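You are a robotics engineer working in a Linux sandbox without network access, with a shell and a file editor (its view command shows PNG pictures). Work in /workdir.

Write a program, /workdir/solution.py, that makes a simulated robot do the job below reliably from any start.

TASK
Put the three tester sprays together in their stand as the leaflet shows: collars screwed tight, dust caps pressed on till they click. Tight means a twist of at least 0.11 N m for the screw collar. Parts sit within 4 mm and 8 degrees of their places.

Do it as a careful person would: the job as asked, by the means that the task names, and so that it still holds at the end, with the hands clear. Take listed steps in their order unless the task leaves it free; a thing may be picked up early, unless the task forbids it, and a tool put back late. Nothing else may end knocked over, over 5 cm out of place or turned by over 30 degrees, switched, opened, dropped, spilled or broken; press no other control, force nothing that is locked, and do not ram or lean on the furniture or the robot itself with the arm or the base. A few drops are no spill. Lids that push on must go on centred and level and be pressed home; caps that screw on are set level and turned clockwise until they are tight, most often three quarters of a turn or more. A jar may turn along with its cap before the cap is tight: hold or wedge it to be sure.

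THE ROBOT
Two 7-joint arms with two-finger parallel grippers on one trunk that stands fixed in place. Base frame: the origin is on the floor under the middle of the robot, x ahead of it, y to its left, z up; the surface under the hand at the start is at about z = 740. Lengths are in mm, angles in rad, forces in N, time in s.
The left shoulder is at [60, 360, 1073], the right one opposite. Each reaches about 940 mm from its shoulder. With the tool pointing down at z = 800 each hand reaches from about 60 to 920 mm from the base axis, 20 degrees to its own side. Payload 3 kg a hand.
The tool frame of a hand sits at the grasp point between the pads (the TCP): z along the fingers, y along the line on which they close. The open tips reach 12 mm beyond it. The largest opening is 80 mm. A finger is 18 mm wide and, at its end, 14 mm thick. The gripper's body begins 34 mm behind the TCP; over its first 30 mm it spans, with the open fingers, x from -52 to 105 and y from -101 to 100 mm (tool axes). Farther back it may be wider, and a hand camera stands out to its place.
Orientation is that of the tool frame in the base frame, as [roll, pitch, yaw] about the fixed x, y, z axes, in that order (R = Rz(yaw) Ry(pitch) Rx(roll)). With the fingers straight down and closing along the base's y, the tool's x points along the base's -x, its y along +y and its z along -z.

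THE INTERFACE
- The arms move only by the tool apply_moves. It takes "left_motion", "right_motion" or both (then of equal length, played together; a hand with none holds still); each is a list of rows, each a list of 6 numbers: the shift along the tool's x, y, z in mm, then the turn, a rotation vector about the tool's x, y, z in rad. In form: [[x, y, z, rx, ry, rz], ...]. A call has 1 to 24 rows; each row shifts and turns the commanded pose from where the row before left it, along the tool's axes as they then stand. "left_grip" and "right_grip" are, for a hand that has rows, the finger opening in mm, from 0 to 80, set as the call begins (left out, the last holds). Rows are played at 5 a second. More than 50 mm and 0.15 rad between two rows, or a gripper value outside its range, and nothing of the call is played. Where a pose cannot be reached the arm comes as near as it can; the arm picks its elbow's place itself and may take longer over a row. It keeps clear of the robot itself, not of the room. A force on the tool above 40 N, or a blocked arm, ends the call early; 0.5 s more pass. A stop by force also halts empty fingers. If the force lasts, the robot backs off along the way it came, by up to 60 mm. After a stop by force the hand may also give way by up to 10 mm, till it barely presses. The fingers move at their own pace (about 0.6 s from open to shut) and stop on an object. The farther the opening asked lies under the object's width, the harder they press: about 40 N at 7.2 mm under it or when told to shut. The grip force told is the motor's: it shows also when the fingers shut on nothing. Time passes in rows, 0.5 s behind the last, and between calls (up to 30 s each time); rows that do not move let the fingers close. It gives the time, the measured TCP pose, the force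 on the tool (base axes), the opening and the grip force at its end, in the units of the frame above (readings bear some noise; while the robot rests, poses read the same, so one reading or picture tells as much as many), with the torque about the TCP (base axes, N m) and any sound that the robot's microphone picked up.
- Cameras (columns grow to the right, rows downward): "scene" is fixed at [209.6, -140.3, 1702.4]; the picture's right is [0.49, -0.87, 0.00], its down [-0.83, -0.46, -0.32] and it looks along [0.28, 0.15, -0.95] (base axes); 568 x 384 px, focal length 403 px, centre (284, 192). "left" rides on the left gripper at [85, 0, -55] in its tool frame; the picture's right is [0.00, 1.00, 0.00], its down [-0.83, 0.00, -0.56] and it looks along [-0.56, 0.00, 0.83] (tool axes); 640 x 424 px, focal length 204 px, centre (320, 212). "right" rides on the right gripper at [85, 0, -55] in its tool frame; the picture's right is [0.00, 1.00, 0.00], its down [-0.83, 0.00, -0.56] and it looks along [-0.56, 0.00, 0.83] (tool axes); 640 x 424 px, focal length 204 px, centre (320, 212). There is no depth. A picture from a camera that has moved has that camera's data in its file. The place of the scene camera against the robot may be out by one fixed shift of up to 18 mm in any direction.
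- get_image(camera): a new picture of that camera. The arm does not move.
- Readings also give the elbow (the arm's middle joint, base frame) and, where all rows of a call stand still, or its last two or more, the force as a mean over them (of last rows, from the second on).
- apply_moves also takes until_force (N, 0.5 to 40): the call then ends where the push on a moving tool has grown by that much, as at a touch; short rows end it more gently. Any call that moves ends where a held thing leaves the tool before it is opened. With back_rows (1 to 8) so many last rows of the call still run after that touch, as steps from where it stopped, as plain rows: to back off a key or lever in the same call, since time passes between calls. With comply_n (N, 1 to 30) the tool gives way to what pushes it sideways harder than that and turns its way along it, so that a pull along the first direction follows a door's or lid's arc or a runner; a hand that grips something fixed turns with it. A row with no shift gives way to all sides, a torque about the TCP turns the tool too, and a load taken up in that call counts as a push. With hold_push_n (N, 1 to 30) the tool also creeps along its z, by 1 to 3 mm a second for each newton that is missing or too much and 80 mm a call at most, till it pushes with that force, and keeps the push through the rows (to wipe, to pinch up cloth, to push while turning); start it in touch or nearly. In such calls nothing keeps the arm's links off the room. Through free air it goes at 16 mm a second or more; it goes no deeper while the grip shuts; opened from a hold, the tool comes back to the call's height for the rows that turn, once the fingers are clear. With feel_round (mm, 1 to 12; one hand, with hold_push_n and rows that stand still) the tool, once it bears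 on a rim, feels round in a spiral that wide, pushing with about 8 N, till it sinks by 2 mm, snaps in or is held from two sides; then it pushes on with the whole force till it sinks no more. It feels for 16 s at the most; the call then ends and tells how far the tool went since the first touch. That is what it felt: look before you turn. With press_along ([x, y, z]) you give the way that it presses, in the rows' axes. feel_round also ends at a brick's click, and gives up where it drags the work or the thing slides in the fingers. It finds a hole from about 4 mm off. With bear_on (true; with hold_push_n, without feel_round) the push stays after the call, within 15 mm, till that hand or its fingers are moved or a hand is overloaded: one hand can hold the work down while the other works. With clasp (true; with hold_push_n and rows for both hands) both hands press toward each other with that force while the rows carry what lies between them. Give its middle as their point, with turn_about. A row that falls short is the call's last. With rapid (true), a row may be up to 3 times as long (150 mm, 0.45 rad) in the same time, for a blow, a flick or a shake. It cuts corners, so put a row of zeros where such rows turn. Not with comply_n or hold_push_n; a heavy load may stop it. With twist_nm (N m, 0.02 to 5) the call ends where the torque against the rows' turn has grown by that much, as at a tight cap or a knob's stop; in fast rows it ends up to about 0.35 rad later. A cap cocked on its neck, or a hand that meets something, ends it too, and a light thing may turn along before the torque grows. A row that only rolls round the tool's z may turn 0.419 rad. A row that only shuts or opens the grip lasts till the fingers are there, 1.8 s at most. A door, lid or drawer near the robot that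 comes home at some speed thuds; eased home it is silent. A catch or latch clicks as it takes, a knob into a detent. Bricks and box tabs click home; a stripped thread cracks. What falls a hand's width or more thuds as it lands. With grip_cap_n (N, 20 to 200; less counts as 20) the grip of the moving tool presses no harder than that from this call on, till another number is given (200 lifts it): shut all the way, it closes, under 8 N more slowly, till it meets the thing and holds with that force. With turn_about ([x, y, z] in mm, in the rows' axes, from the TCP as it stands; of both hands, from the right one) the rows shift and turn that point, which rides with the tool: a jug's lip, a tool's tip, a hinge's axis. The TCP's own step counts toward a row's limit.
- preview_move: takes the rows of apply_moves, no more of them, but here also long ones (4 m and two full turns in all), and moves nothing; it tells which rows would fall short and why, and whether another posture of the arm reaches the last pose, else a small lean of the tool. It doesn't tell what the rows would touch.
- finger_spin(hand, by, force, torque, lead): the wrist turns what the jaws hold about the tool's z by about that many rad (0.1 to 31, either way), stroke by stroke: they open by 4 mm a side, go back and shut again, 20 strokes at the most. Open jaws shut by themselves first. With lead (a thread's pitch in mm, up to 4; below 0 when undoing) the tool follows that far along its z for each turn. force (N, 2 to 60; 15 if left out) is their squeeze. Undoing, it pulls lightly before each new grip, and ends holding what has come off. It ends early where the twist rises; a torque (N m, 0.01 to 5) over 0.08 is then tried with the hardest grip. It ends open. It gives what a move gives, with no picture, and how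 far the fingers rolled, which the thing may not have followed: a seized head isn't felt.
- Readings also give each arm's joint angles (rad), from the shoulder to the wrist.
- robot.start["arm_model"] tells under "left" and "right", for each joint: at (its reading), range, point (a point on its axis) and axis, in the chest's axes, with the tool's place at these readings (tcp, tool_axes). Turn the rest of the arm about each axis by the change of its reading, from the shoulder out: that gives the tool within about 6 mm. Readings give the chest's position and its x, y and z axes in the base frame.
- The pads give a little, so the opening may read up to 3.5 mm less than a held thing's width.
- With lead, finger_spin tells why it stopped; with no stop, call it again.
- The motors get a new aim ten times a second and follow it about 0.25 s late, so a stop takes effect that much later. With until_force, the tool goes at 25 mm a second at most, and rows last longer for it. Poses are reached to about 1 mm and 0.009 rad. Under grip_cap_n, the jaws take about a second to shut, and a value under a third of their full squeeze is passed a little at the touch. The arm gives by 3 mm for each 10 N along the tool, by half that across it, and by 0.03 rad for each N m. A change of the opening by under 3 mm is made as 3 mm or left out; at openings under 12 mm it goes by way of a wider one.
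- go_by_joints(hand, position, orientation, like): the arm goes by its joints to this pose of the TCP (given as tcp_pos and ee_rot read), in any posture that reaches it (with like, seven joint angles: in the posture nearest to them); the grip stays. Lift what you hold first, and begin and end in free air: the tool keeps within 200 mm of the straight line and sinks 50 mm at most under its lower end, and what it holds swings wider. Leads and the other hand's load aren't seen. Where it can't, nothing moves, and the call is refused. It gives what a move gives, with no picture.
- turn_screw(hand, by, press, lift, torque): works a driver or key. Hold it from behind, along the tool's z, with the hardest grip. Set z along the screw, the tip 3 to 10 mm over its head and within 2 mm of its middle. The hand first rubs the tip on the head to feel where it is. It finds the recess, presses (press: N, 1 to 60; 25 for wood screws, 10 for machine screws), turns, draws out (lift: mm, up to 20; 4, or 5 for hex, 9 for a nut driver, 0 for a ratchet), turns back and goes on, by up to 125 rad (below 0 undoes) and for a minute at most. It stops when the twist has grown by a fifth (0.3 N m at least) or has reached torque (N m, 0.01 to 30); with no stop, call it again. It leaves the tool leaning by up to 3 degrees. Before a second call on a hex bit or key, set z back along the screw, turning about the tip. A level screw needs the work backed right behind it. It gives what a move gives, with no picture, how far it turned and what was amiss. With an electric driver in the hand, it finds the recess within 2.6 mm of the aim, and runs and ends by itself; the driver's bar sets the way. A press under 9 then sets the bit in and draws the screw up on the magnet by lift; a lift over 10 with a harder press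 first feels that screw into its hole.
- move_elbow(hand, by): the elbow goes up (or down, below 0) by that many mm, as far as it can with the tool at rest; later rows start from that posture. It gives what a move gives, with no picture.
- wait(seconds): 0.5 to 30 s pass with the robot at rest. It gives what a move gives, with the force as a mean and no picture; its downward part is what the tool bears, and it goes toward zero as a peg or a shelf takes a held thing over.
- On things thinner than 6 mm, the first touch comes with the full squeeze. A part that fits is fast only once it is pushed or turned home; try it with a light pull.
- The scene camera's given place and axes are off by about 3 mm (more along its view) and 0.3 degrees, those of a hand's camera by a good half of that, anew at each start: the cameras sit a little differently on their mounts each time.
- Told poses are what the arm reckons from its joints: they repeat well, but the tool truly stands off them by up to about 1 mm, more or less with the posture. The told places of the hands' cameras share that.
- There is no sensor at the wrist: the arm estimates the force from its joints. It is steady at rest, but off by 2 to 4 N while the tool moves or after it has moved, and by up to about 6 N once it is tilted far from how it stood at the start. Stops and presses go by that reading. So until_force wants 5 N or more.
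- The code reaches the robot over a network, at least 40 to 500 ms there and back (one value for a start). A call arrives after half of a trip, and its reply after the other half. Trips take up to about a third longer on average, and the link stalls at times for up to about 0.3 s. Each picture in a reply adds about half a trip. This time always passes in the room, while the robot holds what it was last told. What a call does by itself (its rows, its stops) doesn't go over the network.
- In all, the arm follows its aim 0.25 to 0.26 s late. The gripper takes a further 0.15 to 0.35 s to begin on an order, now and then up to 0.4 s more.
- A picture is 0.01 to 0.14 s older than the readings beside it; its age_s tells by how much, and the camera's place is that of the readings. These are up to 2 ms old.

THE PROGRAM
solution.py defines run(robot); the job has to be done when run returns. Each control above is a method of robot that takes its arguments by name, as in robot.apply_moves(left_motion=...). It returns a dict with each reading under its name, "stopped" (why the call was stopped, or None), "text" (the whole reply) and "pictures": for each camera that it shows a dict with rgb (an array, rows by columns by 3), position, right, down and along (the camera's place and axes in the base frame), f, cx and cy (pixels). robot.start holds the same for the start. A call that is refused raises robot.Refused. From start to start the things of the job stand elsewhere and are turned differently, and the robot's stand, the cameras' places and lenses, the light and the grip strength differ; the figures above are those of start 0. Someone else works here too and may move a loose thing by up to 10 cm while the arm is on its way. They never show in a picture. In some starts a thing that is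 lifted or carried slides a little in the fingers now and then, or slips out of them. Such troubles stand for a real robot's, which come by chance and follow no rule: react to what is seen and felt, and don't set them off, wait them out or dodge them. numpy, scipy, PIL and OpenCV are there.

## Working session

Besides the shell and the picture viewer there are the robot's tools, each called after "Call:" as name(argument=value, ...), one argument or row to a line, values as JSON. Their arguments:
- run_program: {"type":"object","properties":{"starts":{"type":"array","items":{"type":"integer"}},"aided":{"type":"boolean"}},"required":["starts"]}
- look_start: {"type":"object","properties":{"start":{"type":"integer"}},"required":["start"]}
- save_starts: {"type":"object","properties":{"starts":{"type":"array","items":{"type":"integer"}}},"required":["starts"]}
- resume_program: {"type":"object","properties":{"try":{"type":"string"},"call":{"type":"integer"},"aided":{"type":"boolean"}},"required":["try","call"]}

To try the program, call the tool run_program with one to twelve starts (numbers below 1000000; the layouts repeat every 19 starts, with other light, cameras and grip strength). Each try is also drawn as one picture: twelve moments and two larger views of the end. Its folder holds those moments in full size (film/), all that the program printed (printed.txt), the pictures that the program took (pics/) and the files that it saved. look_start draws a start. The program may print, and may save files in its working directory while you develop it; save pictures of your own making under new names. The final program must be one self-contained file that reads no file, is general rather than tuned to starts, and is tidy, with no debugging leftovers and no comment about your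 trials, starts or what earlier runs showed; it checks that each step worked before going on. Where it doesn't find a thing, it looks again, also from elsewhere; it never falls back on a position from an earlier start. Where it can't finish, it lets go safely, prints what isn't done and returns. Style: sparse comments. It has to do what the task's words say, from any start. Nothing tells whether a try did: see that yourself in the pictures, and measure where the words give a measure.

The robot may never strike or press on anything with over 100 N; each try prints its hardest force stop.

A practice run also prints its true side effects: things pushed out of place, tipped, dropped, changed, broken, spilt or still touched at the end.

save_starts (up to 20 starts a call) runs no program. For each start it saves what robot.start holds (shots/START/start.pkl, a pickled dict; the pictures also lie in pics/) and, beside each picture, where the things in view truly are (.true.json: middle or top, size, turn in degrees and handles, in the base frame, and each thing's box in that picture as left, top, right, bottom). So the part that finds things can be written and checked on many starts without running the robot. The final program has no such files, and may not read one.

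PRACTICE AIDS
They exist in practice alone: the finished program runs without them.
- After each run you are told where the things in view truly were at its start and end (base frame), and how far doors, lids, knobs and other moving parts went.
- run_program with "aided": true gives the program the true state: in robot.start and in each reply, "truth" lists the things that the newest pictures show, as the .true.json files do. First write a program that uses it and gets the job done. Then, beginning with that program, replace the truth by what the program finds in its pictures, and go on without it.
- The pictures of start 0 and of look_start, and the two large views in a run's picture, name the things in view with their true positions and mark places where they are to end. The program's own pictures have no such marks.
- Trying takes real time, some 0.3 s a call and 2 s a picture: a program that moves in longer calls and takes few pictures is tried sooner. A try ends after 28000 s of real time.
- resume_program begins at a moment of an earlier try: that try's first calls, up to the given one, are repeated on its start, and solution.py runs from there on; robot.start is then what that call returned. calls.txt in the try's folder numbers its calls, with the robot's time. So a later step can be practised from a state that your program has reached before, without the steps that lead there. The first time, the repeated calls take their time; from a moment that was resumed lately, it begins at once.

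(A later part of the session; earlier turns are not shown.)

```bash
cd /workdir && sed -n 420,700p src/f_job.py
```

```text
        self.astray[thing] = []
        self.let_go(arm)

    def let_go(self, arm):
        grasp, thing = arm.grasp, arm.grasp.thing
        part, load = PARTS[thing.kind], grasp.load_at(arm.pos, arm.axes)
        if not thing.fallen:
            self.scene.relocate(thing, thing.copy([*load.pos[:2], thing.pos[2]], load.yaw))
        arm.grasp = None
        arm.set_grip(free_width(thing, grasp.width))
        arm.move(arm.aim.shifted((part.height - part.grasp + 34) * UP), stride=20, rest=2)

    def screw(self, arm):
        """Turns the held collar clockwise, stroke by stroke, until it is tight, and lets go."""
        grasp, collar, start = arm.grasp, arm.grasp.thing, arm.pose
        top = self.scene.seat('collar', 0).pos[2]
        turned = (top - collar.pos[2]) / PITCH
        axis = grasp.load_at(start.pos, start.axes).pos + (0.8 + PITCH * turned) * UP
        low, high = self.scene.free_turn(arm, start.shifted(-6 * UP), 44)

        def pose(angle, yaw):
            return grasp.pose_for(axis - PITCH * min(angle, 14) * UP, yaw)

        def stroke(angle):
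            poses, done = [], 0
            while done < angle:
                done = min(angle, done + (0.14 if turned + done < 11.6 else 0.06))
                poses.append(pose(turned + done, arm.aim.yaw - done))
            return poses

        try:
            for _ in range(12):
                before = arm.aim.yaw
                stopped = arm.follow(stroke(before - low - WIND), twist_nm=0.3)
                turned += before - arm.aim.yaw
                arm.follow(stroke(WIND * bool(stopped)), rest=3)
                turned += WIND * bool(stopped)
                wound = arm.torque
                arm.set_grip(44)
                # The torque reading strays, so it counts only once the thread can have run out.
                if wound - arm.torque > 0.17 and turned > THREAD + (not stopped):
                    collar.fast = True
                    # The bottle has wedged in its pocket: turn it straight again.
                    arm.set_grip(0)
                    return arm.move(Pose(arm.aim.pos + 0.5 * UP, arm.aim.yaw + 0.07), rest=1)
                if turned > 20:
                    break
                arm.roll(high)
                arm.trim(pose(turned, high), grasp.foot, within=0.8)
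                arm.set_grip(0)
            raise Trouble('the collar does not get tight')
        finally:
            collar.pos[2] = top - min(PITCH * turned, 6)
            self.let_go(arm)

    def tighten(self, collar):
        plan = self.scene.plan(collar, collar)
        if not plan:
            raise Trouble('no way to reach a loose collar')
        self.grip(plan)
        self.screw(plan.arm)

    def press(self, cap):
        """Presses the cap on with the shut fingertips until it clicks."""
        arm = min(self.arms, key=lambda arm: norm(arm.pos - cap.pos))
        if norm(arm.pos - cap.pos) > 90:
            plan = self.scene.plan(cap, cap)
            if not plan:
                raise Trouble('no way to reach a loose cap')
            arm = plan.arm
            self.sight(cap, [self.look_from(arm, plan.pick.shifted(44 * UP), 40)])
        above, clicks = Pose(cap.pos + 52 * UP, arm.aim.yaw), arm.clicks
        arm.set_grip(0)
        arm.move(above, stride=15, rest=1)
        for force in (18, 28):
            arm.lower(22, force, gentle=18)
            arm.move(above, stride=10)
            cap.fast = arm.clicks > clicks
            if cap.fast:
                return
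        self.silent.add(cap)

    def carry(self, plan):
        self.pick(plan)
        self.place(plan)

    def drag(self, bottle):
        """Slides a fallen bottle out of a tight place; tells whether there was a way."""
        way = self.scene.plan_drag(bottle)
        if not way:
            return False
        arm, poses, goal = way
        before = bottle.pos
        self.travel(arm, poses[0].shifted(25 * UP), 45)
        if arm.lower(35, 6, gentle=20):
            arm.follow([pose.at_height(arm.aim.pos[2]) for pose in trace(poses, 6, 0.08)], hold_push_n=8)
            arm.resync()
            self.scene.relocate(bottle, goal)
        arm.move(arm.aim.shifted(50 * UP), stride=20, rest=2)
        self.astray[bottle] = []
        self.examine(bottle)
        if norm(bottle.pos - before) < 10:
            raise Trouble(f'the {bottle.kind} does not slide')
        return True

    def push_sign(self):
        push = self.scene.plan_push()
        if not push:
            return False
        arm, start, end = push
        sign = self.scene.one('sign')
        views = [self.look_from(arm, start.shifted(70 * UP), 60)]
        self.sight(sign, views)
        if arm.lower(70, 8, gentle=20):
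            raise Trouble('the hand touched something behind the sign')
        arm.follow(start.steps_to(end, 3, 0.04), until_force=10)
        arm.move(arm.aim.shifted(spin(end.yaw) @ [4, 0, 0]), rest=1)
        arm.move(arm.aim.shifted(70 * UP), stride=20, rest=2)
        pushed = end.pos - start.pos + spin(start.yaw) @ [6, 0, 0]
        self.shift(sign, sign.copy(sign.pos + pushed, sign.yaw + end.yaw - start.yaw))
        self.sight(sign, [arm.look()])
        return True

    # -- what comes next

    def free(self, thing):
        """Moves the thing to an easy place, or first the pump holder out of its way; tells whether it could."""
        scene = self.scene
        plan = scene.plan_aside(thing)
        if cost_of(plan) > 1.5 * EASY and 'pump holder' not in scene.homes:
            room = scene.plan_room(thing)
            if room:
                scene.homes['pump holder'], self.blocked = room.thing.copy(), None if thing.fallen else thing
                plan = room
        if plan:
            self.carry(plan)
        return bool(plan)

    def next_parts(self):
        """The parts that the leaflet calls for now, each with its seat."""
        scene = self.scene
        bottles = sorted(scene.loose(*COLOURS), key=lambda bottle: (bottle.fallen, -bottle.pos[0]))
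        if bottles:
            return [(bottle, scene.seat(bottle.kind, COLOURS.index(bottle.kind))) for bottle in bottles[:1]]
        for kind in ('pump', 'collar', 'cap'):
            if scene.loose(kind):
                return [(thing, scene.open_seats(kind)[0]) for thing in scene.loose(kind)]
        return [(sign, scene.seat('sign', 0)) for sign in scene.loose('sign')]

    def step(self):
        """Does the next thing; tells whether there was any left."""
        scene = self.scene
        if self.held():
            self.place(self.errand)
            return True
        for thing in scene.all('collar', 'cap'):
            if thing.seated and not thing.fast and thing not in self.silent:
                (self.tighten if thing.kind == 'collar' else self.press)(thing)
                return True
        for thing in scene.all(*BULKS):
            if thing in self.astray:
                self.examine(thing)
                return True
            if thing.fallen and (self.free(thing) or thing.kind in COLOURS and self.drag(thing)):
                return True
        if self.blocked:
            thing, self.blocked = self.blocked, None
            return self.free(thing) or True
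        if 'pump holder' in scene.homes:
            plan = scene.plan(scene.one('pump holder'), scene.homes['pump holder'])
            if plan:
                self.carry(plan)
                del scene.homes['pump holder']
                return True
        if scene.loose(*COLOURS):
            awkward = filter(scene.awkward, scene.loose('collar', 'cap'))
            if any(self.free(thing) for thing in sorted(awkward, key=lambda thing: cost_of(scene.plan_aside(thing)))):
                return True
        parts = self.next_parts()
        if not parts:
            self.check_stand()
            sign = scene.one('sign')
            plan = not sign.fast and self.reseats < 2 and scene.plan(sign, scene.seat('sign', 0))
            if plan:
                self.reseats += 1
                self.carry(plan)
            return bool(plan)
        plans = [scene.plan(thing, seat) for thing, seat in parts if PARTS[thing.kind].symmetry or not thing.fallen]
        plan = min(plans, key=cost_of, default=None)
        if cost_of(plan) > 1.5 * EASY:
            thing = plan.thing if plan else parts[0][0]
            if thing.kind == 'sign' and self.push_sign():
                return True
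            if thing.kind not in ('sign', 'pump') and not thing.fallen and self.free(thing):
                return True
        if not plan:
            raise Trouble(f'no way to take the {parts[0][0].kind} to its place')
        self.carry(plan)
        return True

    def withdraw(self, arm):
        """Takes the hand up and clear of whatever it was at."""
        if arm.parked:
            return
        arm.resync()
        grasp, jammed = arm.grasp, arm.jammed()
        # A stop by force halts fingers that have just lost their load, so that they seem to hold it still.
        arm.follow([], grip=0 if grasp and arm.opening > 12 else None)
        if grasp and not arm.holds():
            self.astray[grasp.thing] = []
            if arm.opening > 8:
                # The fingers have caught it by its neck.
                part, load = PARTS[grasp.thing.kind], grasp.load_at(arm.pos, arm.axes)
                grasp.foot -= (part.height - part.grasp) * load.axes[:, 2] @ arm.axes
                self.set_down(arm, self.scene.bare_pose(arm))
            arm.grasp = None
        if not arm.grasp:
            arm.set_grip(arm.opening + 12)
        rise = arm.aim.steps_to(arm.aim.shifted(np.clip(HIGH - arm.pos[2], 0, 170) * UP), 20, 1)
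        arm.follow([arm.drawn_in(pose) for pose in rise], rest=2)
        if jammed and not arm.grasp:
            arm.unwind()
        arm.resync()

    def work(self):
        """Works through the steps, looking anew after each trouble, until the same one keeps coming."""
        steps, troubles = iter(range(90)), collections.Counter()
        while max(troubles.values(), default=0) < REPEATS and sum(troubles.values()) < 5 * REPEATS:
            try:
                if troubles:
                    for arm in self.arms:
                        self.withdraw(arm)
                # A load held from the side would swing too wide on the way round the table.
                if not any(arm.grasp and abs(arm.grasp.pitch) > 0.3 for arm in self.arms):
                    self.survey()
                for _ in steps:
                    if not self.step():
                        break
                    self.retries = 0
                return
            except Trouble as trouble:
                print(f'Trouble: {trouble}.')
                troubles[str(trouble)] += 1
                self.retries += 1

    def undone(self):
        scene = self.scene
        counts = {kind: count - sum(t.seated and (t.fast or kind in (*COLOURS, 'pump')) for t in scene.all(kind))
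                  for kind, count in WANTED.items() if kind in PARTS and kind != 'pump holder'}
        return [f'{count} x {kind}' for kind, count in counts.items() if count] + \
            ['the pump holder back in its place'] * ('pump holder' in scene.homes)

    def retire(self, arm):
        if arm.grasp:
            self.set_down(arm, self.scene.bare_pose(arm))
        self.park(arm)

    def run(self):
        self.work()
        for arm in sorted(self.arms, key=lambda arm: arm.parked):
            for last_step in (self.withdraw, self.retire):
                try:
                    last_step(arm)
                except Trouble as trouble:
                    print(f'Trouble: {trouble}.')
        print('Not done: ' + ', '.join(self.undone()) if self.undone() else 'All parts are in place.')


def run(robot):
    Job(robot).run()
```

```bash
cd /workdir && cat src/c_search.py
```

```text
# ---------------------------------------------------------------- finding things

def spots(xs, ys):
    return np.array(list(itertools.product(xs, ys)), float)


def table_grid(xs, ys):
    return np.stack(np.meshgrid(xs, ys, [TABLE], indexing='ij'), -1)[:, :, 0]


def circle(radius, count=8):
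    return ring(radius, 0, count=count)[:, :2]


def round_pattern(tone, height, radius):
    return [(tone, height, circle(7, 6), 1), (tone, height, circle(radius + 16), -1.5),
            ('table', 0, circle(radius + 24), 0.3)]


# Where each kind shows which colour: (colour, height over the table, places, weight).
PATTERNS = {
    **{tone: [(tone, 8, circle(8, 4), 0.5), (tone, 88, circle(10, 6), 0.6), (tone, 108, circle(6, 4), 0.4),
              (tone, 100, circle(48), -1), (tone, 0, circle(50), -1.3), ('table', 0, circle(55), 0.3)]
       for tone in COLOURS},
    'cap': round_pattern('teal', 17, 13.5),
    'collar': round_pattern('black', 10, 15.6),
    'stand': [('black', 22, spots((-106, -50, -28, 28, 50, 106), (0, 25)), 0.6),
              ('black', 22, spots((-90, -66, -12, 12, 66, 90), (-8, 33)), 0.6),
              ('black', 13, spots(range(-80, 81, 40), (-32, -23)), 0.5),
              ('yellow', 10, spots(range(-105, 106, 30), (-44,)), 0.7),
              ('white', 10, spots((-104, 104), (-34, -24)), 0.3),
              ('table', 0, spots(range(-90, 91, 45), (-60, 75)), 0.3)],
    'pump holder': [('white', 138, spots((-2, 2), (-48, 0, 48)), 0.7),
                    ('white', 124, spots((-6, 6), (-48, 0, 48)), 0.5),
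                    ('wood', 122, spots((-14, 0, 14), (-72, -24, 24, 72)), 1),
                    ('wood', 122, spots((-36, 36), (-60, 0, 60)), -0.3)],
    'sign': [('yellow', 41, spots(range(-84, 85, 14), (0,)), 1), ('yellow', 18, spots((-82, -72, 72, 82), (0,)), 0.4),
             ('yellow', 30, spots((-102, 102), (0,)), -0.4), ('yellow', 30, spots(range(-80, 81, 40), (-30, 30)), -0.4),
             ('wood', 10, spots((-50, 0, 50), (-15, 15)), 0.3)],
    'leaflet': [('white', 10, spots(range(-200, 201, 20), (4,)), 1),
                ('white', 90, spots(range(-200, 201, 25), (34,)), 0.5),
                ('table', 0, spots(range(-200, 201, 20), (-10,)), 1),
                ('white', 10, spots((-230, -220, 220, 230), (4,)), -0.5)],
}
TURNS = {'stand': np.radians(np.arange(0, 360, 3)), 'pump holder': np.radians(np.arange(0, 180, 5)),
         'sign': np.radians(np.arange(0, 180, 2)), 'leaflet': np.radians(np.arange(-130, -49, 2))}
BENCH = ((240, 1100), (-480, 520))


def candidates(kind, views, known, area=BENCH, count=6):
    """The places where the kind's colour pattern suits the pictures best: (score, x, y, yaw)."""
    pattern = PATTERNS[kind]
    cell = 5.0 if kind == 'leaflet' else 3.0
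    pad = int(max(np.linalg.norm(places, axis=1).max() for _, _, places, _ in pattern) / cell) + 2
    xs, ys = (np.arange(low - pad * cell, high + pad * cell, cell) for low, high in area)
    grid = table_grid(xs, ys)
    clear = [view.open * ~view.cover(known, grow=2) for view in views]
    layers = []
    for tone, height, places, weight in pattern:
        pixels = [view.project(grid + height * UP) for view in views]
        votes = sum(sample((2 * v.tones[tone] - 1 if weight > 0 else v.tones[tone]) * c, p)
                    for v, c, p in zip(views, clear, pixels))
        seen = sum(sample(c, p) for c, p in zip(clear, pixels))
        layers.append((places, votes / (seen + 0.3) * np.float32(weight / len(places))))
    rows, columns = len(xs) - 2 * pad, len(ys) - 2 * pad
    best, yaws = np.full((rows, columns), -9.0), np.zeros((rows, columns))
    for yaw in TURNS.get(kind, [0.0]):
        score = np.zeros((rows, columns), np.float32)
        for places, layer in layers:
            for i, j in np.round(places @ spin(yaw)[:2, :2].T / cell).astype(int) + pad:
                score += layer[i:i + rows, j:j + columns]
        yaws[score > best] = yaw
        best = np.maximum(best, score)
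    best = cv2.GaussianBlur(best, (0, 0), 0.7) / sum(max(entry[3], 0) for entry in pattern)
    found, apart = [], 300 if kind == 'leaflet' else 27
    for _ in range(count):
        i, j = np.unravel_index(best.argmax(), best.shape)
        found.append((best[i, j], xs[i + pad], ys[j + pad], yaws[i, j]))
        best[np.hypot(*np.ogrid[-i:rows - i, -j:columns - j]) * cell < apart] = -9
    return found


def moves_of(thing):
    return SLIDE if thing.kind in ('cap', 'collar', 'pump') and abs(thing.axes[2, 2]) > 0.99 else SWIVEL


def search(kind, count, views, known, area=BENCH):
    """Up to count things of the kind that the pictures show, besides those known."""
    found = []
    for score, x, y, yaw in candidates(kind, views, known, area, count + 2):
        if score < 0.1:
            break
        if kind == 'leaflet':
            found += [(score, Thing(kind, (x, y, TABLE), yaw))] * int(score > 0.5)
            continue
        for start in np.radians((0, 45, 90, 135)) if kind in COLOURS else [yaw]:
            thing = Thing(kind, (x, y, TABLE + 10 * (kind == 'sign')), start)
            match = fit(thing, views, known, moves_of(thing), (10, 7, 4, 2.5, 2.5))
            if match.points > 30 and match.share > max(0.35, 0.75 - score):
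                found.append((score + match.share, thing))
    best = []
    for _, thing in sorted(found, key=lambda entry: -entry[0]):
        if len(best) < count and all(norm(thing.pos - other.pos) > 24 for other in best):
            best.append(thing)
    return best


# The parts that can fall any way up: the height of the middle of their bulk, and their length.
BULKS = {**dict.fromkeys(COLOURS, (55, 118)), 'pump': (110, 138), 'collar': (12, 24), 'cap': (16, 32)}


def blobs(kind, views, known, area):
    """Clouds of points in space at which the pictures agree on the kind's colour."""
    tone = SHAPES[kind][0].tone
    spans = [np.arange(*span, 4.0) for span in area] + [TABLE + np.arange(6, 190, 6.0)]
    grid = np.stack(np.meshgrid(*spans, indexing='ij'), -1)
    plain = tone in ('white', 'black')
    alike = [t for t in known if t.kind in (kind, 'leaflet') or plain and t.kind != 'pump holder']
    votes = 0
    for view in views:
        mask = view.tones[tone] * ~view.cover(alike, grow=1)
        if kind in COLOURS:
            # The label counts too.
            for contour in cv2.findContours(np.uint8(mask), cv2.RETR_EXTERNAL, cv2.CHAIN_APPROX_SIMPLE)[0]:
                cv2.fillConvexPoly(mask, cv2.convexHull(contour), 1)
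        floor = cv2.dilate(cv2.blur(mask, (61, 61)), np.ones((41, 41))) > 0.45 if plain else False
        vote = np.where(floor, -0.3, np.where(mask > 0, 1, -1.0 * ~view.cover(known, grow=2)))
        votes += sample(np.float32(vote * view.open), view.project(grid).reshape(len(grid), -1, 2))
    votes = ndimage.gaussian_filter(votes.reshape(grid.shape[:3]), (1, 1, 0.5)) * (1 - (spans[2] - TABLE) / 500)
    for _ in range(8):
        peak = np.unravel_index(votes.argmax(), votes.shape)
        if votes[peak] < 0.7:
            return
        near = np.linalg.norm(grid - grid[peak], axis=-1) < 15 + BULKS[kind][1] / 2
        patches, _ = ndimage.label(near & (votes > 0.55 * votes[peak]))
        blob = patches == patches[peak]
        yield grid[blob]
        votes[ndimage.binary_dilation(blob, iterations=4)] = -9


def attitudes(kind, blob):
    """The ways in which a thing of the kind could fill the blob."""
    axis = np.linalg.eigh(np.cov(blob.T, bias=True))[1][:, 2]
    yaw, tilt = math.atan2(axis[1], axis[0]), math.acos(np.clip(axis[2], -1, 1))
    if kind in ('cap', 'collar'):
        ways = [(0, 0), (0, math.pi)] + [(yaw + more, math.pi / 2) for more in np.arange(8) * math.pi / 4]
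    else:
        back = yaw + math.pi
        ways = [(yaw, 0), (yaw, tilt), (back, math.pi - tilt), (yaw, math.pi / 2), (back, math.pi / 2)]
    rolls = (0, math.pi / 2) if kind in COLOURS else (0,)
    return [spin(yaw) @ turn([0, tilt, 0]) @ spin(roll) for yaw, tilt in ways for roll in rolls]


def hollow(thing, views):
    """Whether the upper end of a standing cap or collar is its wide open one, which is shaded inside."""
    radius, dim, least = (12, 0.5, 0.6) if thing.kind == 'collar' else (9.5, 0.8, 0.3)
    top = BULKS[thing.kind][1]
    disc = thing.world(np.vstack([ring(r, top, count=int(3 * r)) for r in np.arange(1, radius + 3)]))
    inside = np.linalg.norm((disc - thing.pos)[:, :2], axis=1) < radius
    lights = [sample(view.rgb.max(-1), view.project(disc)[None])[0] for view in views]
    return min((light[inside] < dim * np.percentile(light, 90)).mean() for light in lights) > least


def search_fallen(kind, views, known, guess=None):
    """A thing of the kind in whatever attitude the pictures show it, near the guess if there is one; or None."""
    middle, found = BULKS[kind][0] * UP, []
    area = [(at - 70, at + 70) for at in guess.world(middle)[:2]] if guess else BENCH
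    trials = [Thing(kind, blob.mean(0) - axes @ middle, axes=axes)
              for blob in blobs(kind, views, known, area) for axes in attitudes(kind, blob)]
    for thing in trials + [guess.copy()] if guess else trials:
        thing.pos[2] += max(0, TABLE - thing.skin()[:, 2].min())
        match = fit(thing, views, known, TUMBLE, (12, 8, 5, 2.5, 2.5), middle)
        if match.points > 40 and match.share > 0.45 and thing.skin()[:, 2].min() > TABLE - 14:
            found.append((match.merit, thing))
    if not found:
        return None
    thing = max(found, key=lambda entry: entry[0])[1]
    if thing.axes[2, 2] > 0.99 or kind in ('cap', 'collar') and abs(thing.axes[2, 2]) > 0.9:
        thing = Thing(kind, thing.world(middle) - middle, thing.yaw)
        fit(thing, views, known, moves_of(thing) + shifts(8 * UP))
        if kind in ('cap', 'collar') and hollow(thing, views):
            thing = Thing(kind, thing.world(2 * middle), axes=turn([math.pi, 0, 0]))
            fit(thing, views, known, SLIDE + shifts(8 * UP))
        over = thing.skin()[:, 2].min() - TABLE
        thing.pos[2] -= over * (over < 7)
    return thing


def find_clutter(views, known):
    """Points on all that is neither bare table nor known: small patches are low things, wide ones flat or floor."""
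    cells = table_grid(np.arange(200, 1000, 6.0), np.arange(-480, 620, 6.0))
    bare = seen = 0
    for view in views:
        clear, pixels = view.open * ~view.cover(known, grow=4), view.project(cells)
        bare, seen = bare + sample(view.tones['table'] * clear, pixels), seen + sample(clear, pixels)
    taken = cv2.morphologyEx(np.uint8((seen > 0.5) & (bare < 0.3 * seen)), cv2.MORPH_OPEN, np.ones((4, 4)))
    _, patches, sizes, _ = cv2.connectedComponentsWithStats(taken)
    cells[..., 2] += np.where(sizes[patches, cv2.CC_STAT_AREA] > 1000, -3, 19)
    return cells[(taken > 0) & (np.indices(taken.shape).sum(0) % 2 == 0)]
```

```bash
cd /workdir && cat src/e_plan.py
```

```text
# ---------------------------------------------------------------- planning

def boxes(*rows):
    """Rounded boxes from rows of (x range, y range, z range, rounding)."""
    spans = np.array([row[:3] for row in rows], float)
    rounding = np.array([row[3] for row in rows], float)
    return spans.mean(2), abs(spans[..., 1] - spans[..., 0]) / 2 - rounding[:, None], rounding


def box_gaps(points, shape):
    middles, halves, rounding = shape
    if not len(points):
        return np.full(len(middles), 99.0)
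    outside = abs(points[:, None] - middles) - halves
    return (np.linalg.norm(outside.clip(min=0), axis=-1) + outside.max(-1).clip(max=0)).min(0) - rounding


@functools.lru_cache(None)
def hand_boxes(opening):
    fingers = [((-9.5, 9.5), (side * opening / 2, side * (opening / 2 + thick)), zs, 0)
               for side in (-1, 1) for thick, zs in ((14.3, (-5, 12)), (20, (-14, -5)), (26, (-34, -14)))]
    return boxes(*fingers, ((-21, 21), (-104, 104), (-80, -34), 4), ((-32, 32), (-104, 104), (-110, -70), 8),
                 ((-53, -20), (-17, 17), (-81, -45), 0), ((76, 111), (-17, 17), (-84, -46), 4),
                 ((20, 85), (-8, 8), (-105, -62), 0), ((-32, 32), (-94, 82), (-158, -108), 10),
                 ((-47, 47), (-47, 47), (-270, -108), 28))


FINGER_BOXES = 6


def forearm_balls(arm, pose):
    """The middles of balls that fill the wrist, the forearm and the plate on its side."""
    wrist, forearm, _, _ = arm.posture(pose)
    side = arm.sign * np.cross(pose.axes[:, 2], forearm)
    line = wrist - np.outer([-45, 0, 60, 120, 180], forearm)
    balls = [line, line[1:4] + 69 * side / norm(side)]
    if norm(side) < 0.26:
        # A wrist that is nearly straight may stick out to any side.
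        balls.append(pose.pos + ring(WRIST_SIDE, -WRIST_BACK, count=8) @ pose.axes.T)
    return np.vstack(balls)


def gaps(arm, pose, opening, cloud):
    """How far each part of the hand and the forearm stays from the cloud and from the table."""
    middles, halves, rounding = shape = hand_boxes(round(opening))
    near = (cloud - pose.pos) @ pose.axes
    near = near[(abs(near - [28, 0, -128]) < [110, 130, 166]).all(1)]
    floor = pose.pos[2] + middles @ pose.axes[2] - halves @ abs(pose.axes[2]) - rounding - TABLE
    floor[:FINGER_BOXES] = 99
    balls = forearm_balls(arm, pose)
    tall = cloud[cloud[:, 2] > balls[:, 2].min() - 90]
    arm_gap = np.linalg.norm(tall[:, None] - balls, axis=-1).min(initial=200) - 56
    return np.r_[np.minimum(box_gaps(near, shape), floor), min(arm_gap, balls[:, 2].min() - 62 - TABLE)]


def load_gap(load, cloud):
    near = load.local(cloud)
    shape = boxes(*[(*zip(s.points.min(0), s.points.max(0)), 0) for s in load.solids])
    return box_gaps(near[(abs(near) < 170).all(1)], shape).min()


def crowding(gap):
    return 10 * ((1 - gap.clip(max=20) / 20) ** 3).sum()


# How one kind of part is handled. Heights are over its foot. stroke: how far over its seat its foot starts;
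# play: how far off the seat's height it may come to rest; slack: how far off centre it still goes in.
Part = collections.namedtuple('Part', 'height grasp widths symmetry stroke play slack pitches')

LEANS = (0, 10, -10, 20, -20, 28, -28)
STEEP_LEANS = LEANS + (-40, -50)
FINE_LEANS = STEEP_LEANS + (5, -5, 15, -15, 24, -24, 32, -32, -36)
PARTS = {**{tone: Part(118, 88, (36, 50), math.pi, 36, 12, 2.0, LEANS) for tone in COLOURS},
         'pump': Part(138, 128, (14,), 2 * math.pi, 120, 19, 3.0, LEANS),
         'collar': Part(24, 14, (31,), None, 45, 2.5, 0.75, (0,)),
         'cap': Part(32, 22, (27,), None, 34, 3, 0.85, (0,)),
         'sign': Part(34, 37, (4, 180), math.pi, 18, 4.8, 1.7, (-72, -66, -60)),
         'pump holder': Part(138, 121, (156, 43), math.pi, 20, 4, 3.0, (0, 10, -10))}
SIGN_END = 89.0
TUBE_END, TUBE_WIDTH, FLANGE, FLANGE_WIDTH = 74, 4.2, 109, 2
# The heights at which a part that lies in a tight place can be taken.
HOLDS = {**dict.fromkeys(COLOURS, (20, 38, 56, 74, 88)), 'pump': (25, 45, 65, 90, 100, FLANGE, 128)}
EASY = 14.0

Plan = collections.namedtuple('Plan', 'cost arm thing goal pick place')


def cost_of(plan):
    return plan.cost if plan else math.inf


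def grasp_pose(thing, yaw, pitch, hold=None):
    pos = thing.world((hold or PARTS[thing.kind].grasp) * UP) + 7 * UP * (thing.fallen and thing.kind in COLOURS)
    if hold == FLANGE:
        # The fingertips rest on the pump's head and body, with the flange's rim between them.
        pos -= 19 * Pose(pos, yaw, pitch).axes[:, 2]
    pos[2] = max(pos[2], TABLE + 12.4 * math.cos(pitch) + 9.5 * abs(math.sin(pitch)) + 1.6)
    return Pose(pos + spin(yaw) @ [SIGN_END, 0, 0] * (thing.kind == 'sign'), yaw, pitch)


def girth(thing, pos, axes):
    """How wide the thing is between the fingers of a hand that stands so."""
    line, widths = axes[:, 1] @ thing.axes, PARTS[thing.kind].widths
    if thing.kind == 'pump' and abs(line[2]) > 0.7:
        return FLANGE_WIDTH
    if thing.kind == 'pump' and thing.local(pos)[2] < TUBE_END:
        return TUBE_WIDTH
    return widths[round(heading(line) / (math.pi / 2)) % len(widths)]


def fills(opening, width):
    return opening > 0.4 and abs(opening - width) < 4


def free_width(thing, width):
    return width + (6 if thing.kind == 'sign' else 9)


def open_width(thing, width):
    if thing.kind == 'sign':
        return free_width(thing, width) + 8 * (not thing.seated)
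    return width + (14 if thing.fallen else 22)


def closing_lines(thing, placing, hold):
    """The nearly level lines along which the fingers may close on the thing."""
    if hold == FLANGE:
        return [side * thing.axes[:, 2] for side in (1, -1) if abs(thing.axes[2, 2]) < 0.2]
    symmetry = PARTS[thing.kind].symmetry
    count, slant = (4, 0.4) if symmetry == math.pi else (36 if symmetry or placing else 72, 0.1)
    lines = [thing.axes @ spin(twist)[:, 1] for twist in np.arange(count) * 2 * math.pi / count]
    return [line for line in lines if abs(line[2]) <= slant]


def rate_poses(arm, thing, pitch, cloud, placing=False, hold=None):
    """The poses in which the arm can hold the thing where it is, with their costs."""
    cloud = cloud[np.linalg.norm(cloud[:, :2] - thing.pos[:2], axis=1) < 420]
    lift = max(PARTS[thing.kind].stroke + 20, TABLE + 70 - thing.pos[2]) if placing or not thing.fallen else 100
    rated = []
    for line, laps in itertools.product(closing_lines(thing, placing, hold), (-1, 0, 1)):
        pose = grasp_pose(thing, heading(line) + 2 * math.pi * laps, pitch, hold)
        facing, width = pose.yaw - arm.bearing(thing.pos), girth(thing, pose.pos, pose.axes)
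        top = pose.shifted(lift * UP)
        if abs(facing) > 3.8 or width > 60 or not (arm.reaches(pose) and arm.reaches(top)):
            continue
        gap = gaps(arm, pose, (free_width if placing else open_width)(thing, width), cloud)
        if thing.kind == 'sign' and thing.seated:
            gap[:FINGER_BOXES] += 8
        if gap[:FINGER_BOXES].min() > 1.5 and gap[FINGER_BOXES:].min() > 3.5:
            stretch = max(0, 60 - arm.posture(top)[2])
            frail = thing.kind == 'pump' and width <= TUBE_WIDTH
            misses = sum(norm(miss.pos - pose.pos) + 50 * norm(miss.axes - pose.axes) < 15 for miss in arm.misses)
            rated.append((crowding(gap) + 0.8 * abs(facing) + 0.06 * stretch + 5 * frail + 6 * misses, pose))
    return rated


def rate_pitches(grasp):
    """The pitches at which a load can be set down, with their costs.

    A fallen collar or cap need not be quite upright, as it rights itself; at worst it is laid on its side."""
    thing = grasp.thing
    if not thing.fallen or PARTS[thing.kind].symmetry:
        return [(0, round(grasp.pitch, 3))] * (-1.45 < grasp.pitch < 0.9)
    rated = []
    for pitch in np.radians((-60, -50, -35, -20, 0, 20, 28)):
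        tilt = abs(wrap(pitch - grasp.pitch))
        if tilt < (0.6 if thing.kind == 'collar' else 0.4):
            rated.append((10 * tilt, pitch))
        elif abs(tilt - math.pi / 2) < 0.37 and -0.9 < pitch < 0.4:
            rated.append((40, pitch))
    return rated


def turned_right(goal, yaw):
    symmetry = PARTS[goal.kind].symmetry
    matters = goal.seated and symmetry or goal.kind == 'pump holder'
    return not matters or abs(wrap(yaw - goal.yaw, symmetry if goal.seated else 2 * math.pi)) < 0.1


def wrong_turn_cost(goal, yaw):
    """A pump's nozzle should face the front if it can; other parts must fit their seats."""
    return 0 if turned_right(goal, yaw) else 12 if goal.kind == 'pump' else math.inf


class Scene:
    """What is known to stand on the table."""

    def __init__(self, arms):
        self.arms, self.things, self.clutter = arms, [], np.zeros((0, 3))
        # Where the holders stood before the robot moved them.
        self.homes = {}

    def all(self, *kinds):
        return [thing for thing in self.things if thing.kind in kinds]

    def loose(self, *kinds):
        return [thing for thing in self.all(*kinds) if not thing.seated]

    def one(self, kind):
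        return self.all(kind)[0]

    def riders(self, thing):
        return [other for other in self.things if other.base is thing]

    def relocate(self, thing, to):
        for rider in self.riders(thing):
            rider.pos, rider.axes = to.world(thing.local(rider.pos)), to.axes @ thing.axes.T @ rider.axes
        thing.pos, thing.axes = to.pos, to.axes

    def cloud(self, without=(), extra=()):
        return np.vstack([self.clutter] + [t.skin() for t in [*self.things, *extra] if t not in without])

    def stack(self, place):
        return [t for t in self.things if t.seated and norm(t.pos[:2] - place[:2]) < 12]

    def seat(self, kind, index):
        """The part as it is to stand in its place."""
        stand = self.one('stand')
        place = stand.world(SLOT if kind == 'sign' else POCKETS[index] + SEAT_HEIGHTS.get(kind, 0) * UP)
        goal = Thing(kind, place, stand.yaw)
        goal.base, goal.index = stand, index
        return goal

    def open_seats(self, kind):
        """The seats that are ready for a part of the kind."""
        if not self.all('stand'):
            return []
        if kind in COLOURS or kind == 'sign':
            return [self.seat(kind, COLOURS.index(kind) if kind in COLOURS else 0)]
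        seats = [self.seat(kind, index) for index in range(3)] if kind in SEAT_HEIGHTS else []
        return [seat for seat in seats if len(self.stack(seat.pos)) == 1 + list(SEAT_HEIGHTS).index(kind)]

    def open_holes(self):
        """A pump as it would stand in each empty hole of its holder."""
        holes = []
        for holder, place in itertools.product(self.all('pump holder'), RACK):
            hole = Thing('pump', holder.world(place), holder.yaw)
            hole.base = holder
            if all(norm(hole.pos - pump.pos) > 9 for pump in self.riders(holder)):
                holes.append(hole)
        return holes

    def settle(self, thing):
        """Notes it if the thing stands in a seat."""
        for seat in self.open_seats(thing.kind):
            if norm((thing.pos - seat.pos) * [1, 1, 0.4]) < 5 and not thing.fallen:
                for under in self.stack(seat.pos):
                    under.solids = [solid for solid in under.solids if solid.tone != 'mouth']
                thing.base, thing.index = seat.base, seat.index

    def sprays(self):
        return [self.seat(kind, index) for index, tone in enumerate(COLOURS) for kind in (tone, 'collar', 'cap')]

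    def plan(self, thing, goal, pitches=None, without=()):
        """The best arm and poses to take the thing to the goal, or None."""
        pitches, best = pitches or (STEEP_LEANS if thing.fallen else PARTS[thing.kind].pitches), None
        without = [thing, *self.riders(thing), *without]
        here, there = self.cloud(without), self.cloud(without + self.stack(goal.pos))
        places = functools.lru_cache(None)(lambda arm, pitch: rate_poses(arm, goal, pitch, there, placing=True))
        for pitch, arm in itertools.product(pitches, self.arms):
            base = 0.2 * abs(pitch - pitches[0]) + 3 * (pitch != pitches[0]) + 1.5 * arm.parked
            if base > cost_of(best):
                continue
            options = []
            for pick_cost, pick in rate_poses(arm, thing, math.radians(pitch), here):
                grasp = Grasp(thing, pick.pos, pick.axes)
                options += [(base + pick_cost + lean_cost + place_cost + 0.3 * abs(place.yaw - pick.yaw)
                             + wrong_turn_cost(goal, place.yaw + grasp.twist), pick, place)
                            for lean_cost, lean in rate_pitches(grasp) for place_cost, place in places(arm, lean)]
            for cost, pick, place in sorted(options, key=lambda option: option[0])[:30]:
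                if cost < cost_of(best) and arm.swings(pick, place):
                    best = Plan(cost, arm, thing, goal, pick, place)
        return best

    def plan_place(self, arm, goal):
        """The best yaw at which the arm can bring what it holds to the goal, or None."""
        grasp = arm.grasp
        cloud = self.cloud([grasp.thing, *self.riders(grasp.thing), *self.stack(goal.pos)])
        rated = [(cost + wrong_turn_cost(goal, pose.yaw + grasp.twist) + 0.3 * abs(pose.yaw - arm.aim.yaw)
                  + 30 * (not arm.swings(arm.aim.shifted(-30 * UP), pose)), pose.yaw)
                 for cost, pose in rate_poses(arm, goal, grasp.pitch, cloud, placing=True)]
        cost, yaw = min(rated, default=(math.inf, None))
        return yaw if cost < math.inf else None

    def free_turn(self, arm, pose, opening):
        """The widest span of yaws about the pose through which the hand can turn: (lowest, highest)."""
        cloud = self.cloud(self.stack(pose.pos))
        cloud = cloud[np.linalg.norm(cloud - pose.pos, axis=1) < 300]
        ends = []
        for step in (-0.1, 0.1):
            turned = Pose(pose.pos, pose.yaw + step)
            while arm.posture(turned)[3] > 0.25 and gaps(arm, turned, opening, cloud).min() > 3:
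                turned = Pose(pose.pos, turned.yaw + step)
            ends.append(turned.yaw - step)
        return ends

    def behind(self, places):
        way = places[..., :2] - self.one('stand').pos[:2]
        return (way[..., 0] > 30) & (abs(way[..., 1]) < 190)

    def awkward(self, thing):
        """Whether the thing lies behind the stand, or will be hard to take from above once the sprays stand."""
        cloud = self.cloud([thing, *self.loose(*COLOURS)], self.sprays())
        return self.behind(thing.pos) or \
            all(cost > EASY for arm in self.arms for cost, _ in rate_poses(arm, thing, 0, cloud))

    def free_spots(self, thing, count, without=()):
        """The thing as it could stand on bare table near the robot, best first."""
        places = spots(range(300, 640, 15), range(-390, 391, 15))
        cloud = self.cloud([thing, *without], self.sprays() * (not thing.fallen) + list(self.homes.values()))
        low, tall = (cKDTree(part[:, :2]).query(places)[0] for part in (cloud, cloud[cloud[:, 2] > TABLE + 48]))
        room = np.minimum(low, tall - 45) * ~self.behind(places)
        merit = np.where(room > 42, room.clip(max=70), -np.inf) - 0.05 * np.linalg.norm(places - [520, 0], axis=1)
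        found = []
        while len(found) < count and merit.max() > -np.inf:
            place = places[merit.argmax()]
            found.append(Thing(thing.kind, [*place, TABLE], heading(thing.axes[:, 1])))
            merit[np.linalg.norm(places - place, axis=1) < 100] = -np.inf
        return found

    def bare_pose(self, arm):
        """The nearest pose in which the arm stands its load on bare table."""
        grasp, here = arm.grasp, arm.aim
        load, cloud = grasp.load_at(here.pos, here.axes), self.cloud([grasp.thing, *self.riders(grasp.thing)])
        places = sorted(self.free_spots(grasp.thing, 5), key=lambda spot: norm(spot.pos - load.pos))
        poses = [grasp.pose_for([*load.pos[:2], TABLE], here.yaw)] + \
            [grasp.pose_for(spot.pos, here.yaw + swing) for spot in places for swing in (0, 0.8, -0.8, 1.6, -1.6)]
        for pose in poses:
            if arm.reaches(pose) and gaps(arm, pose, arm.opening + 9, cloud).min() > 3 and \
                    load_gap(grasp.load_at(pose.pos, pose.axes), cloud) > 4:
                return pose
        return poses[min(1, len(poses) - 1)]

    def plan_aside(self, thing, without=()):
        """A plan that takes the thing from a tight or distant place to one from which it reaches its seat."""
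        if thing.fallen and thing.kind in HOLDS:
            return self.plan_upright(thing, without) or self.plan_lay(thing, without)
        bottle = thing.kind in COLOURS
        seat = self.seat(thing.kind, COLOURS.index(thing.kind) if bottle else 1)
        for spot in self.free_spots(thing, 6):
            if cost_of(self.plan(spot, seat, without=[thing])) < EASY:
                plan = self.plan(thing, spot, LEANS if bottle else FINE_LEANS, without)
                if plan or abs(spot.pos[1]) < 150:
                    return plan
        return None

    def plan_upright(self, thing, without=()):
        """A plan that stands a fallen bottle on the table, or a fallen pump in its seat."""
        if thing.kind == 'pump':
            goals = self.open_seats('pump')[:1]
        else:
            cloud, goals = self.cloud([thing, *without]), self.free_spots(thing, 4, without)
            if not any(rate_poses(arm, thing, pitch, cloud) for arm in self.arms for pitch in np.radians(STEEP_LEANS)):
                return None
            goals = [goal.copy(yaw=yaw) for goal in goals for yaw in (0, math.pi / 4)]
        plans = (self.plan(thing, goal, without=without) for goal in goals)
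        return next((plan for plan in plans if cost_of(plan) < 3 * EASY), None)

    def plan_lay(self, thing, without=()):
        """A plan that takes a fallen bottle or pump by any hold and lays it where it can be stood up."""
        without = [thing, *without]
        cloud = self.cloud(without)
        picks = [(cost + 0.1 * abs(pitch), arm, pick)
                 for arm, pitch, hold in itertools.product(self.arms, STEEP_LEANS, HOLDS[thing.kind])
                 for cost, pick in rate_poses(arm, thing, math.radians(pitch), cloud, hold=hold)]
        swings = np.radians((0, 45, -45, 90, -90, 135, -135, 180))
        for spot, swing in itertools.product(self.free_spots(thing, 4, without), swings):
            for cost, arm, pick in sorted(picks, key=lambda option: option[0])[:12]:
                grasp = Grasp(thing, pick.pos, pick.axes)
                level = wrap(grasp.pitch + math.pi / 2, math.pi) if grasp.endwise is None else 0
                place = Pose(spot.pos, pick.yaw + swing, level)
                load = grasp.load_at(place.pos, place.axes)
                shift = np.r_[(spot.pos - load.skin().mean(0))[:2], TABLE - load.skin()[:, 2].min()]
                place, load = place.shifted(shift), load.copy(load.pos + shift)
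                if load_gap(load, cloud) < 12:
                    break
                if arm.reaches(place) and arm.swings(pick, place) and \
                        gaps(arm, place.shifted(2 * UP), 62, cloud).min() > 5:
                    if self.plan_upright(load, without):
                        return Plan(cost, arm, thing, load, pick, place)
                    break
        return None

    def plan_room(self, thing):
        """A plan that sets the pump holder down where it no longer keeps the hand from the thing, or None."""
        holder = self.one('pump holder')
        along = [holder, *self.riders(holder)]
        freed = norm(thing.pos - holder.pos) < 220 and self.plan_aside(thing, along)
        if cost_of(freed) > (3 if thing.fallen else 2) * EASY:
            return None
        others = self.cloud(along, [freed.goal])
        for shift in sorted(spots(range(-300, 121, 20), range(-440, 201, 20)), key=norm):
            spot = holder.copy(holder.pos + [*shift, 0])
            if norm(spot.pos - freed.goal.pos) < 190 or load_gap(spot, others) < 12:
                continue
            filled = np.vstack([spot.skin(), spot.skin() + 30 * UP])
            if gaps(freed.arm, freed.pick, 55, filled).min() > 14:
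                plan = self.plan(holder, spot)
                if cost_of(plan) < 2 * EASY:
                    return plan
        return None

    def plan_drag(self, bottle):
        """How two fingertips slide a fallen bottle to where it can be taken: arm, poses, the bottle there; or None."""
        over = np.r_[bottle.world(48 * UP)[:2], bottle.skin()[:, 2].max() + 12]
        cloud, yaw = self.cloud([bottle]), wrap(heading(bottle.axes[:, 2]), math.pi)
        if over[2] > TABLE + 70:
            return None
        room = min(load_gap(bottle, cloud) - 3, 5)
        steps = sorted(itertools.product((0, 1, -1), repeat=3), key=norm)[1:19]
        queue = [(arm, yaw + flip, [(0, 0, 0)]) for arm in self.arms for flip in (0, math.pi, -math.pi)]
        tried = set()
        for arm, first_yaw, nodes in itertools.islice(queue, 12000):
            poses = [Pose(over + spin(yaw) @ [15 * x, 15 * y, 0], first_yaw + 0.15 * swing) for x, y, swing in nodes]
            swing = spin(poses[-1].yaw - first_yaw)
            moved = Thing(bottle.kind, poses[-1].pos + swing @ (bottle.pos - over), axes=swing @ bottle.axes)
            gap = load_gap(moved, cloud)
            if gap < room or not arm.reaches(poses[-1].shifted(50 * UP)) or gaps(arm, poses[-1], 45, cloud).min() < 4:
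                continue
            if gap > 15 and len(nodes) > 2 and not any(np.mod(nodes[-1], 2)) and self.plan_aside(moved, [bottle]):
                return arm, poses, moved
            for step in steps:
                node = tuple(np.add(nodes[-1], step))
                if (arm, first_yaw, node) not in tried:
                    tried.add((arm, first_yaw, node))
                    queue.append((arm, first_yaw, nodes + [node]))
        return None

    def plan_push(self):
        """An arm and two poses that push the sign's holder just far enough from the sprays to take the sign."""
        sign, holder, stand = self.one('sign'), self.one('sign holder'), self.one('stand')
        cloud, home = self.cloud([sign, holder]), self.homes['sign holder']
        ahead = sign.yaw + math.pi / 2 + math.pi * (sign.local(stand.pos)[1] < 0)
        options = itertools.product(range(0, 45, 4), np.radians(range(-24, 25, 6)))
        options = sorted(options, key=lambda option: option[0] + 80 * abs(option[1]))
        for limit, (shift, swing) in itertools.product((EASY + 3, 1.5 * EASY), options):
            moved = sign.copy(sign.pos - spin(ahead) @ [shift, 0, 0], sign.yaw + swing)
            under = holder.copy(holder.pos + moved.pos - sign.pos, holder.yaw + swing)
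            if norm(under.pos - home.pos) > 40 or abs(wrap(under.yaw - home.yaw, math.pi)) > 0.43 or \
                    shift < 45 * abs(swing) or load_gap(under, cloud) < 4:
                continue
            if cost_of(self.plan(moved, self.seat('sign', 0), (-72,), [sign, holder])) > limit:
                continue
            for pitch, arm in itertools.product(np.radians((0, 10, 20, 28)), self.arms):
                yaw = wrap(ahead)
                tip = Pose((0, 0, 0), yaw, pitch).axes @ [9.5, 0, 12]
                start = Pose(holder.pos + spin(yaw) @ [14, 0, 0] + 13 * UP - tip, yaw, pitch)
                end = Pose(under.pos + spin(yaw + swing) @ ([8, 0, 13] - tip @ spin(yaw)), yaw + swing, pitch)
                if all(arm.reaches(pose) and gaps(arm, pose, 60, cloud)[FINGER_BOXES:].min() > 6
                       for pose in (start, end)):
                    return arm, start, end
        return None
```

```bash
cd /workdir && ls; d=$(ls -d */054_start113 2>/dev/null || find . -maxdepth 3 -name '054_start113'); echo $d; cat $d/printed.txt; sed -n 335,460p $d/calls.txt | cut -c1-150
```

```text
ba.py
bad.pkl
bad4.pkl
bad4_047.pkl
bad5.pkl
bak
base_explore.py
build.sh
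cal.py
cases.pkl
cases4.pkl
cs.py
data.py
det.py
drops.py
e1.py
ed.py
ev1.pkl
ev1.py
ex2.py
exp.py
exp_drag.py
exp_drop.py
exp_fake.py
exp_head.py
exp_inj.py
exp_pdrop.py
exp_pinch.py
exp_stop.py
exp_stuck.py
hollow.pkl
lay.py
layouts.txt
lf.py
lg.sh
lib.py
log.txt
mk_worlds.py
mont.py
mounts.pkl
moved.py
mv2.py
nat.py
o1
o2
ortho.py
ov.py
ov2.py
padmounts.pkl
pecks.py
pics
pk.py
pl.py
pl10.py
pl11.py
pl12.py
pl2.py
pl3.py
pl4.py
pl5.py
pl6.py
pl7.py
pl8.py
pl9.py
py.py
r2.py
r3.py
r4.py
res.py
res.sh
runs
rv.py
sc.py
sg.py
shots
show.py
sim.py
sim2.py
sim3.py
sim3_047.txt
sim3_053.txt
sim3_054.txt
sim4.err
sim4.out
sim4.py
sim5.py
sim6.py
sim7.py
slides.py
solution.py
src
st.py
start0
state113.json
sum50.sh
sv.py
t1.py
t10.py
t11.py
t12.py
t2.py
t20.py
t21.py
t22.py
t23.py
t24.py
t25.py
t26.py
t27.py
t28.py
t29.py
t3.py
t30.py
t31.py
t32.py
t33.py
t34.py
t35.py
t36.py
t37.py
t38.py
t39.py
t4.py
t5.py
t6.py
t7.py
t8.py
t9.py
top.py
tr.py
tv.py
v
worlds.pkl
runs/054_start113
Trouble: the left arm was stopped: stopped in row 7 (left hand): the held thing left the tool; the commanded pose is now the measured one.
Trouble: the cap is not where it was.
Trouble: the cap did not reach its place.
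Trouble: the cap did not reach its place.
Trouble: the cap did not reach its place.
Trouble: the cap did not reach its place.
Trouble: the cap did not reach its place.
Not done: 1 x sign, 1 x cap
335 709.7 s apply_moves
336 711.3 s apply_moves
337 735.5 s apply_moves
338 739.1 s apply_moves
339 739.2 s get_image
340 742.5 s apply_moves
341 742.7 s get_image
342 745.1 s apply_moves
343 747.0 s apply_moves
344 748.1 s apply_moves
345 749.9 s apply_moves
346 750.1 s get_image
347 751.9 s apply_moves
348 752.0 s get_image
349 754.8 s apply_moves
350 756.4 s apply_moves
351 758.0 s apply_moves
352 758.1 s get_image
353 762.3 s apply_moves
354 762.5 s get_image
355 766.8 s apply_moves
356 766.9 s get_image
357 768.1 s apply_moves
358 770.1 s apply_moves
359 771.9 s apply_moves
360 772.9 s apply_moves
361 776.2 s apply_moves
362 776.3 s get_image
363 778.0 s apply_moves
364 778.2 s get_image
365 780.8 s apply_moves
366 782.0 s apply_moves
367 783.6 s apply_moves
368 783.8 s get_image
369 788.7 s apply_moves
370 788.8 s get_image
371 792.3 s apply_moves
372 792.5 s get_image
373 794.9 s apply_moves
374 796.6 s apply_moves
375 797.7 s apply_moves
376 799.5 s apply_moves
377 799.7 s get_image
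378 801.4 s apply_moves
379 801.6 s get_image
380 804.4 s apply_moves
381 805.6 s apply_moves
382 807.3 s apply_moves
383 807.4 s get_image
384 811.2 s apply_moves
385 811.3 s get_image
386 815.4 s apply_moves
387 815.5 s get_image
388 817.7 s apply_moves
389 819.5 s apply_moves
390 820.5 s apply_moves
391 824.6 s apply_moves
392 824.7 s get_image
393 828.9 s apply_moves
394 829.0 s get_image
395 831.0 s apply_moves
396 832.1 s apply_moves
397 833.6 s apply_moves
398 834.5 s apply_moves
399 835.5 s apply_moves
400 836.5 s apply_moves
401 837.7 s apply_moves
402 838.6 s apply_moves
403 839.6 s apply_moves
404 840.8 s apply_moves
405 841.6 s apply_moves
406 842.7 s apply_moves
407 843.7 s apply_moves
408 844.9 s apply_moves
409 845.8 s apply_moves
410 846.8 s apply_moves
411 847.8 s apply_moves
412 849.0 s apply_moves
413 849.9 s apply_moves
414 850.9 s apply_moves
415 852.1 s apply_moves
416 853.0 s apply_moves
417 854.0 s apply_moves
418 855.2 s apply_moves
419 856.4 s apply_moves
420 857.2 s apply_moves
421 858.3 s apply_moves
422 859.3 s apply_moves
423 860.6 s apply_moves
424 861.4 s apply_moves
425 862.5 s apply_moves
426 863.7 s apply_moves
427 864.5 s apply_moves
428 865.6 s apply_moves
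429 866.6 s apply_moves
430 867.8 s apply_moves
431 868.6 s apply_moves
432 869.7 s apply_moves
433 870.7 s apply_moves
434 871.9 s apply_moves
435 872.8 s apply_moves
436 873.8 s apply_moves
437 874.9 s apply_moves
438 876.0 s apply_moves
439 876.9 s apply_moves
440 878.0 s apply_moves
441 879.0 s apply_moves
442 880.2 s apply_moves
443 881.0 s apply_moves
444 882.1 s apply_moves
445 883.1 s apply_moves
446 884.4 s apply_moves
447 885.2 s apply_moves
448 886.2 s apply_moves
449 887.3 s apply_moves
450 888.5 s apply_moves
451 889.3 s apply_moves
452 890.4 s apply_moves
453 891.4 s apply_moves
454 892.6 s apply_moves
455 893.4 s apply_moves
456 894.5 s apply_moves
457 895.5 s apply_moves
458 896.7 s apply_moves
459 897.6 s apply_moves
460 898.7 s apply_moves
```

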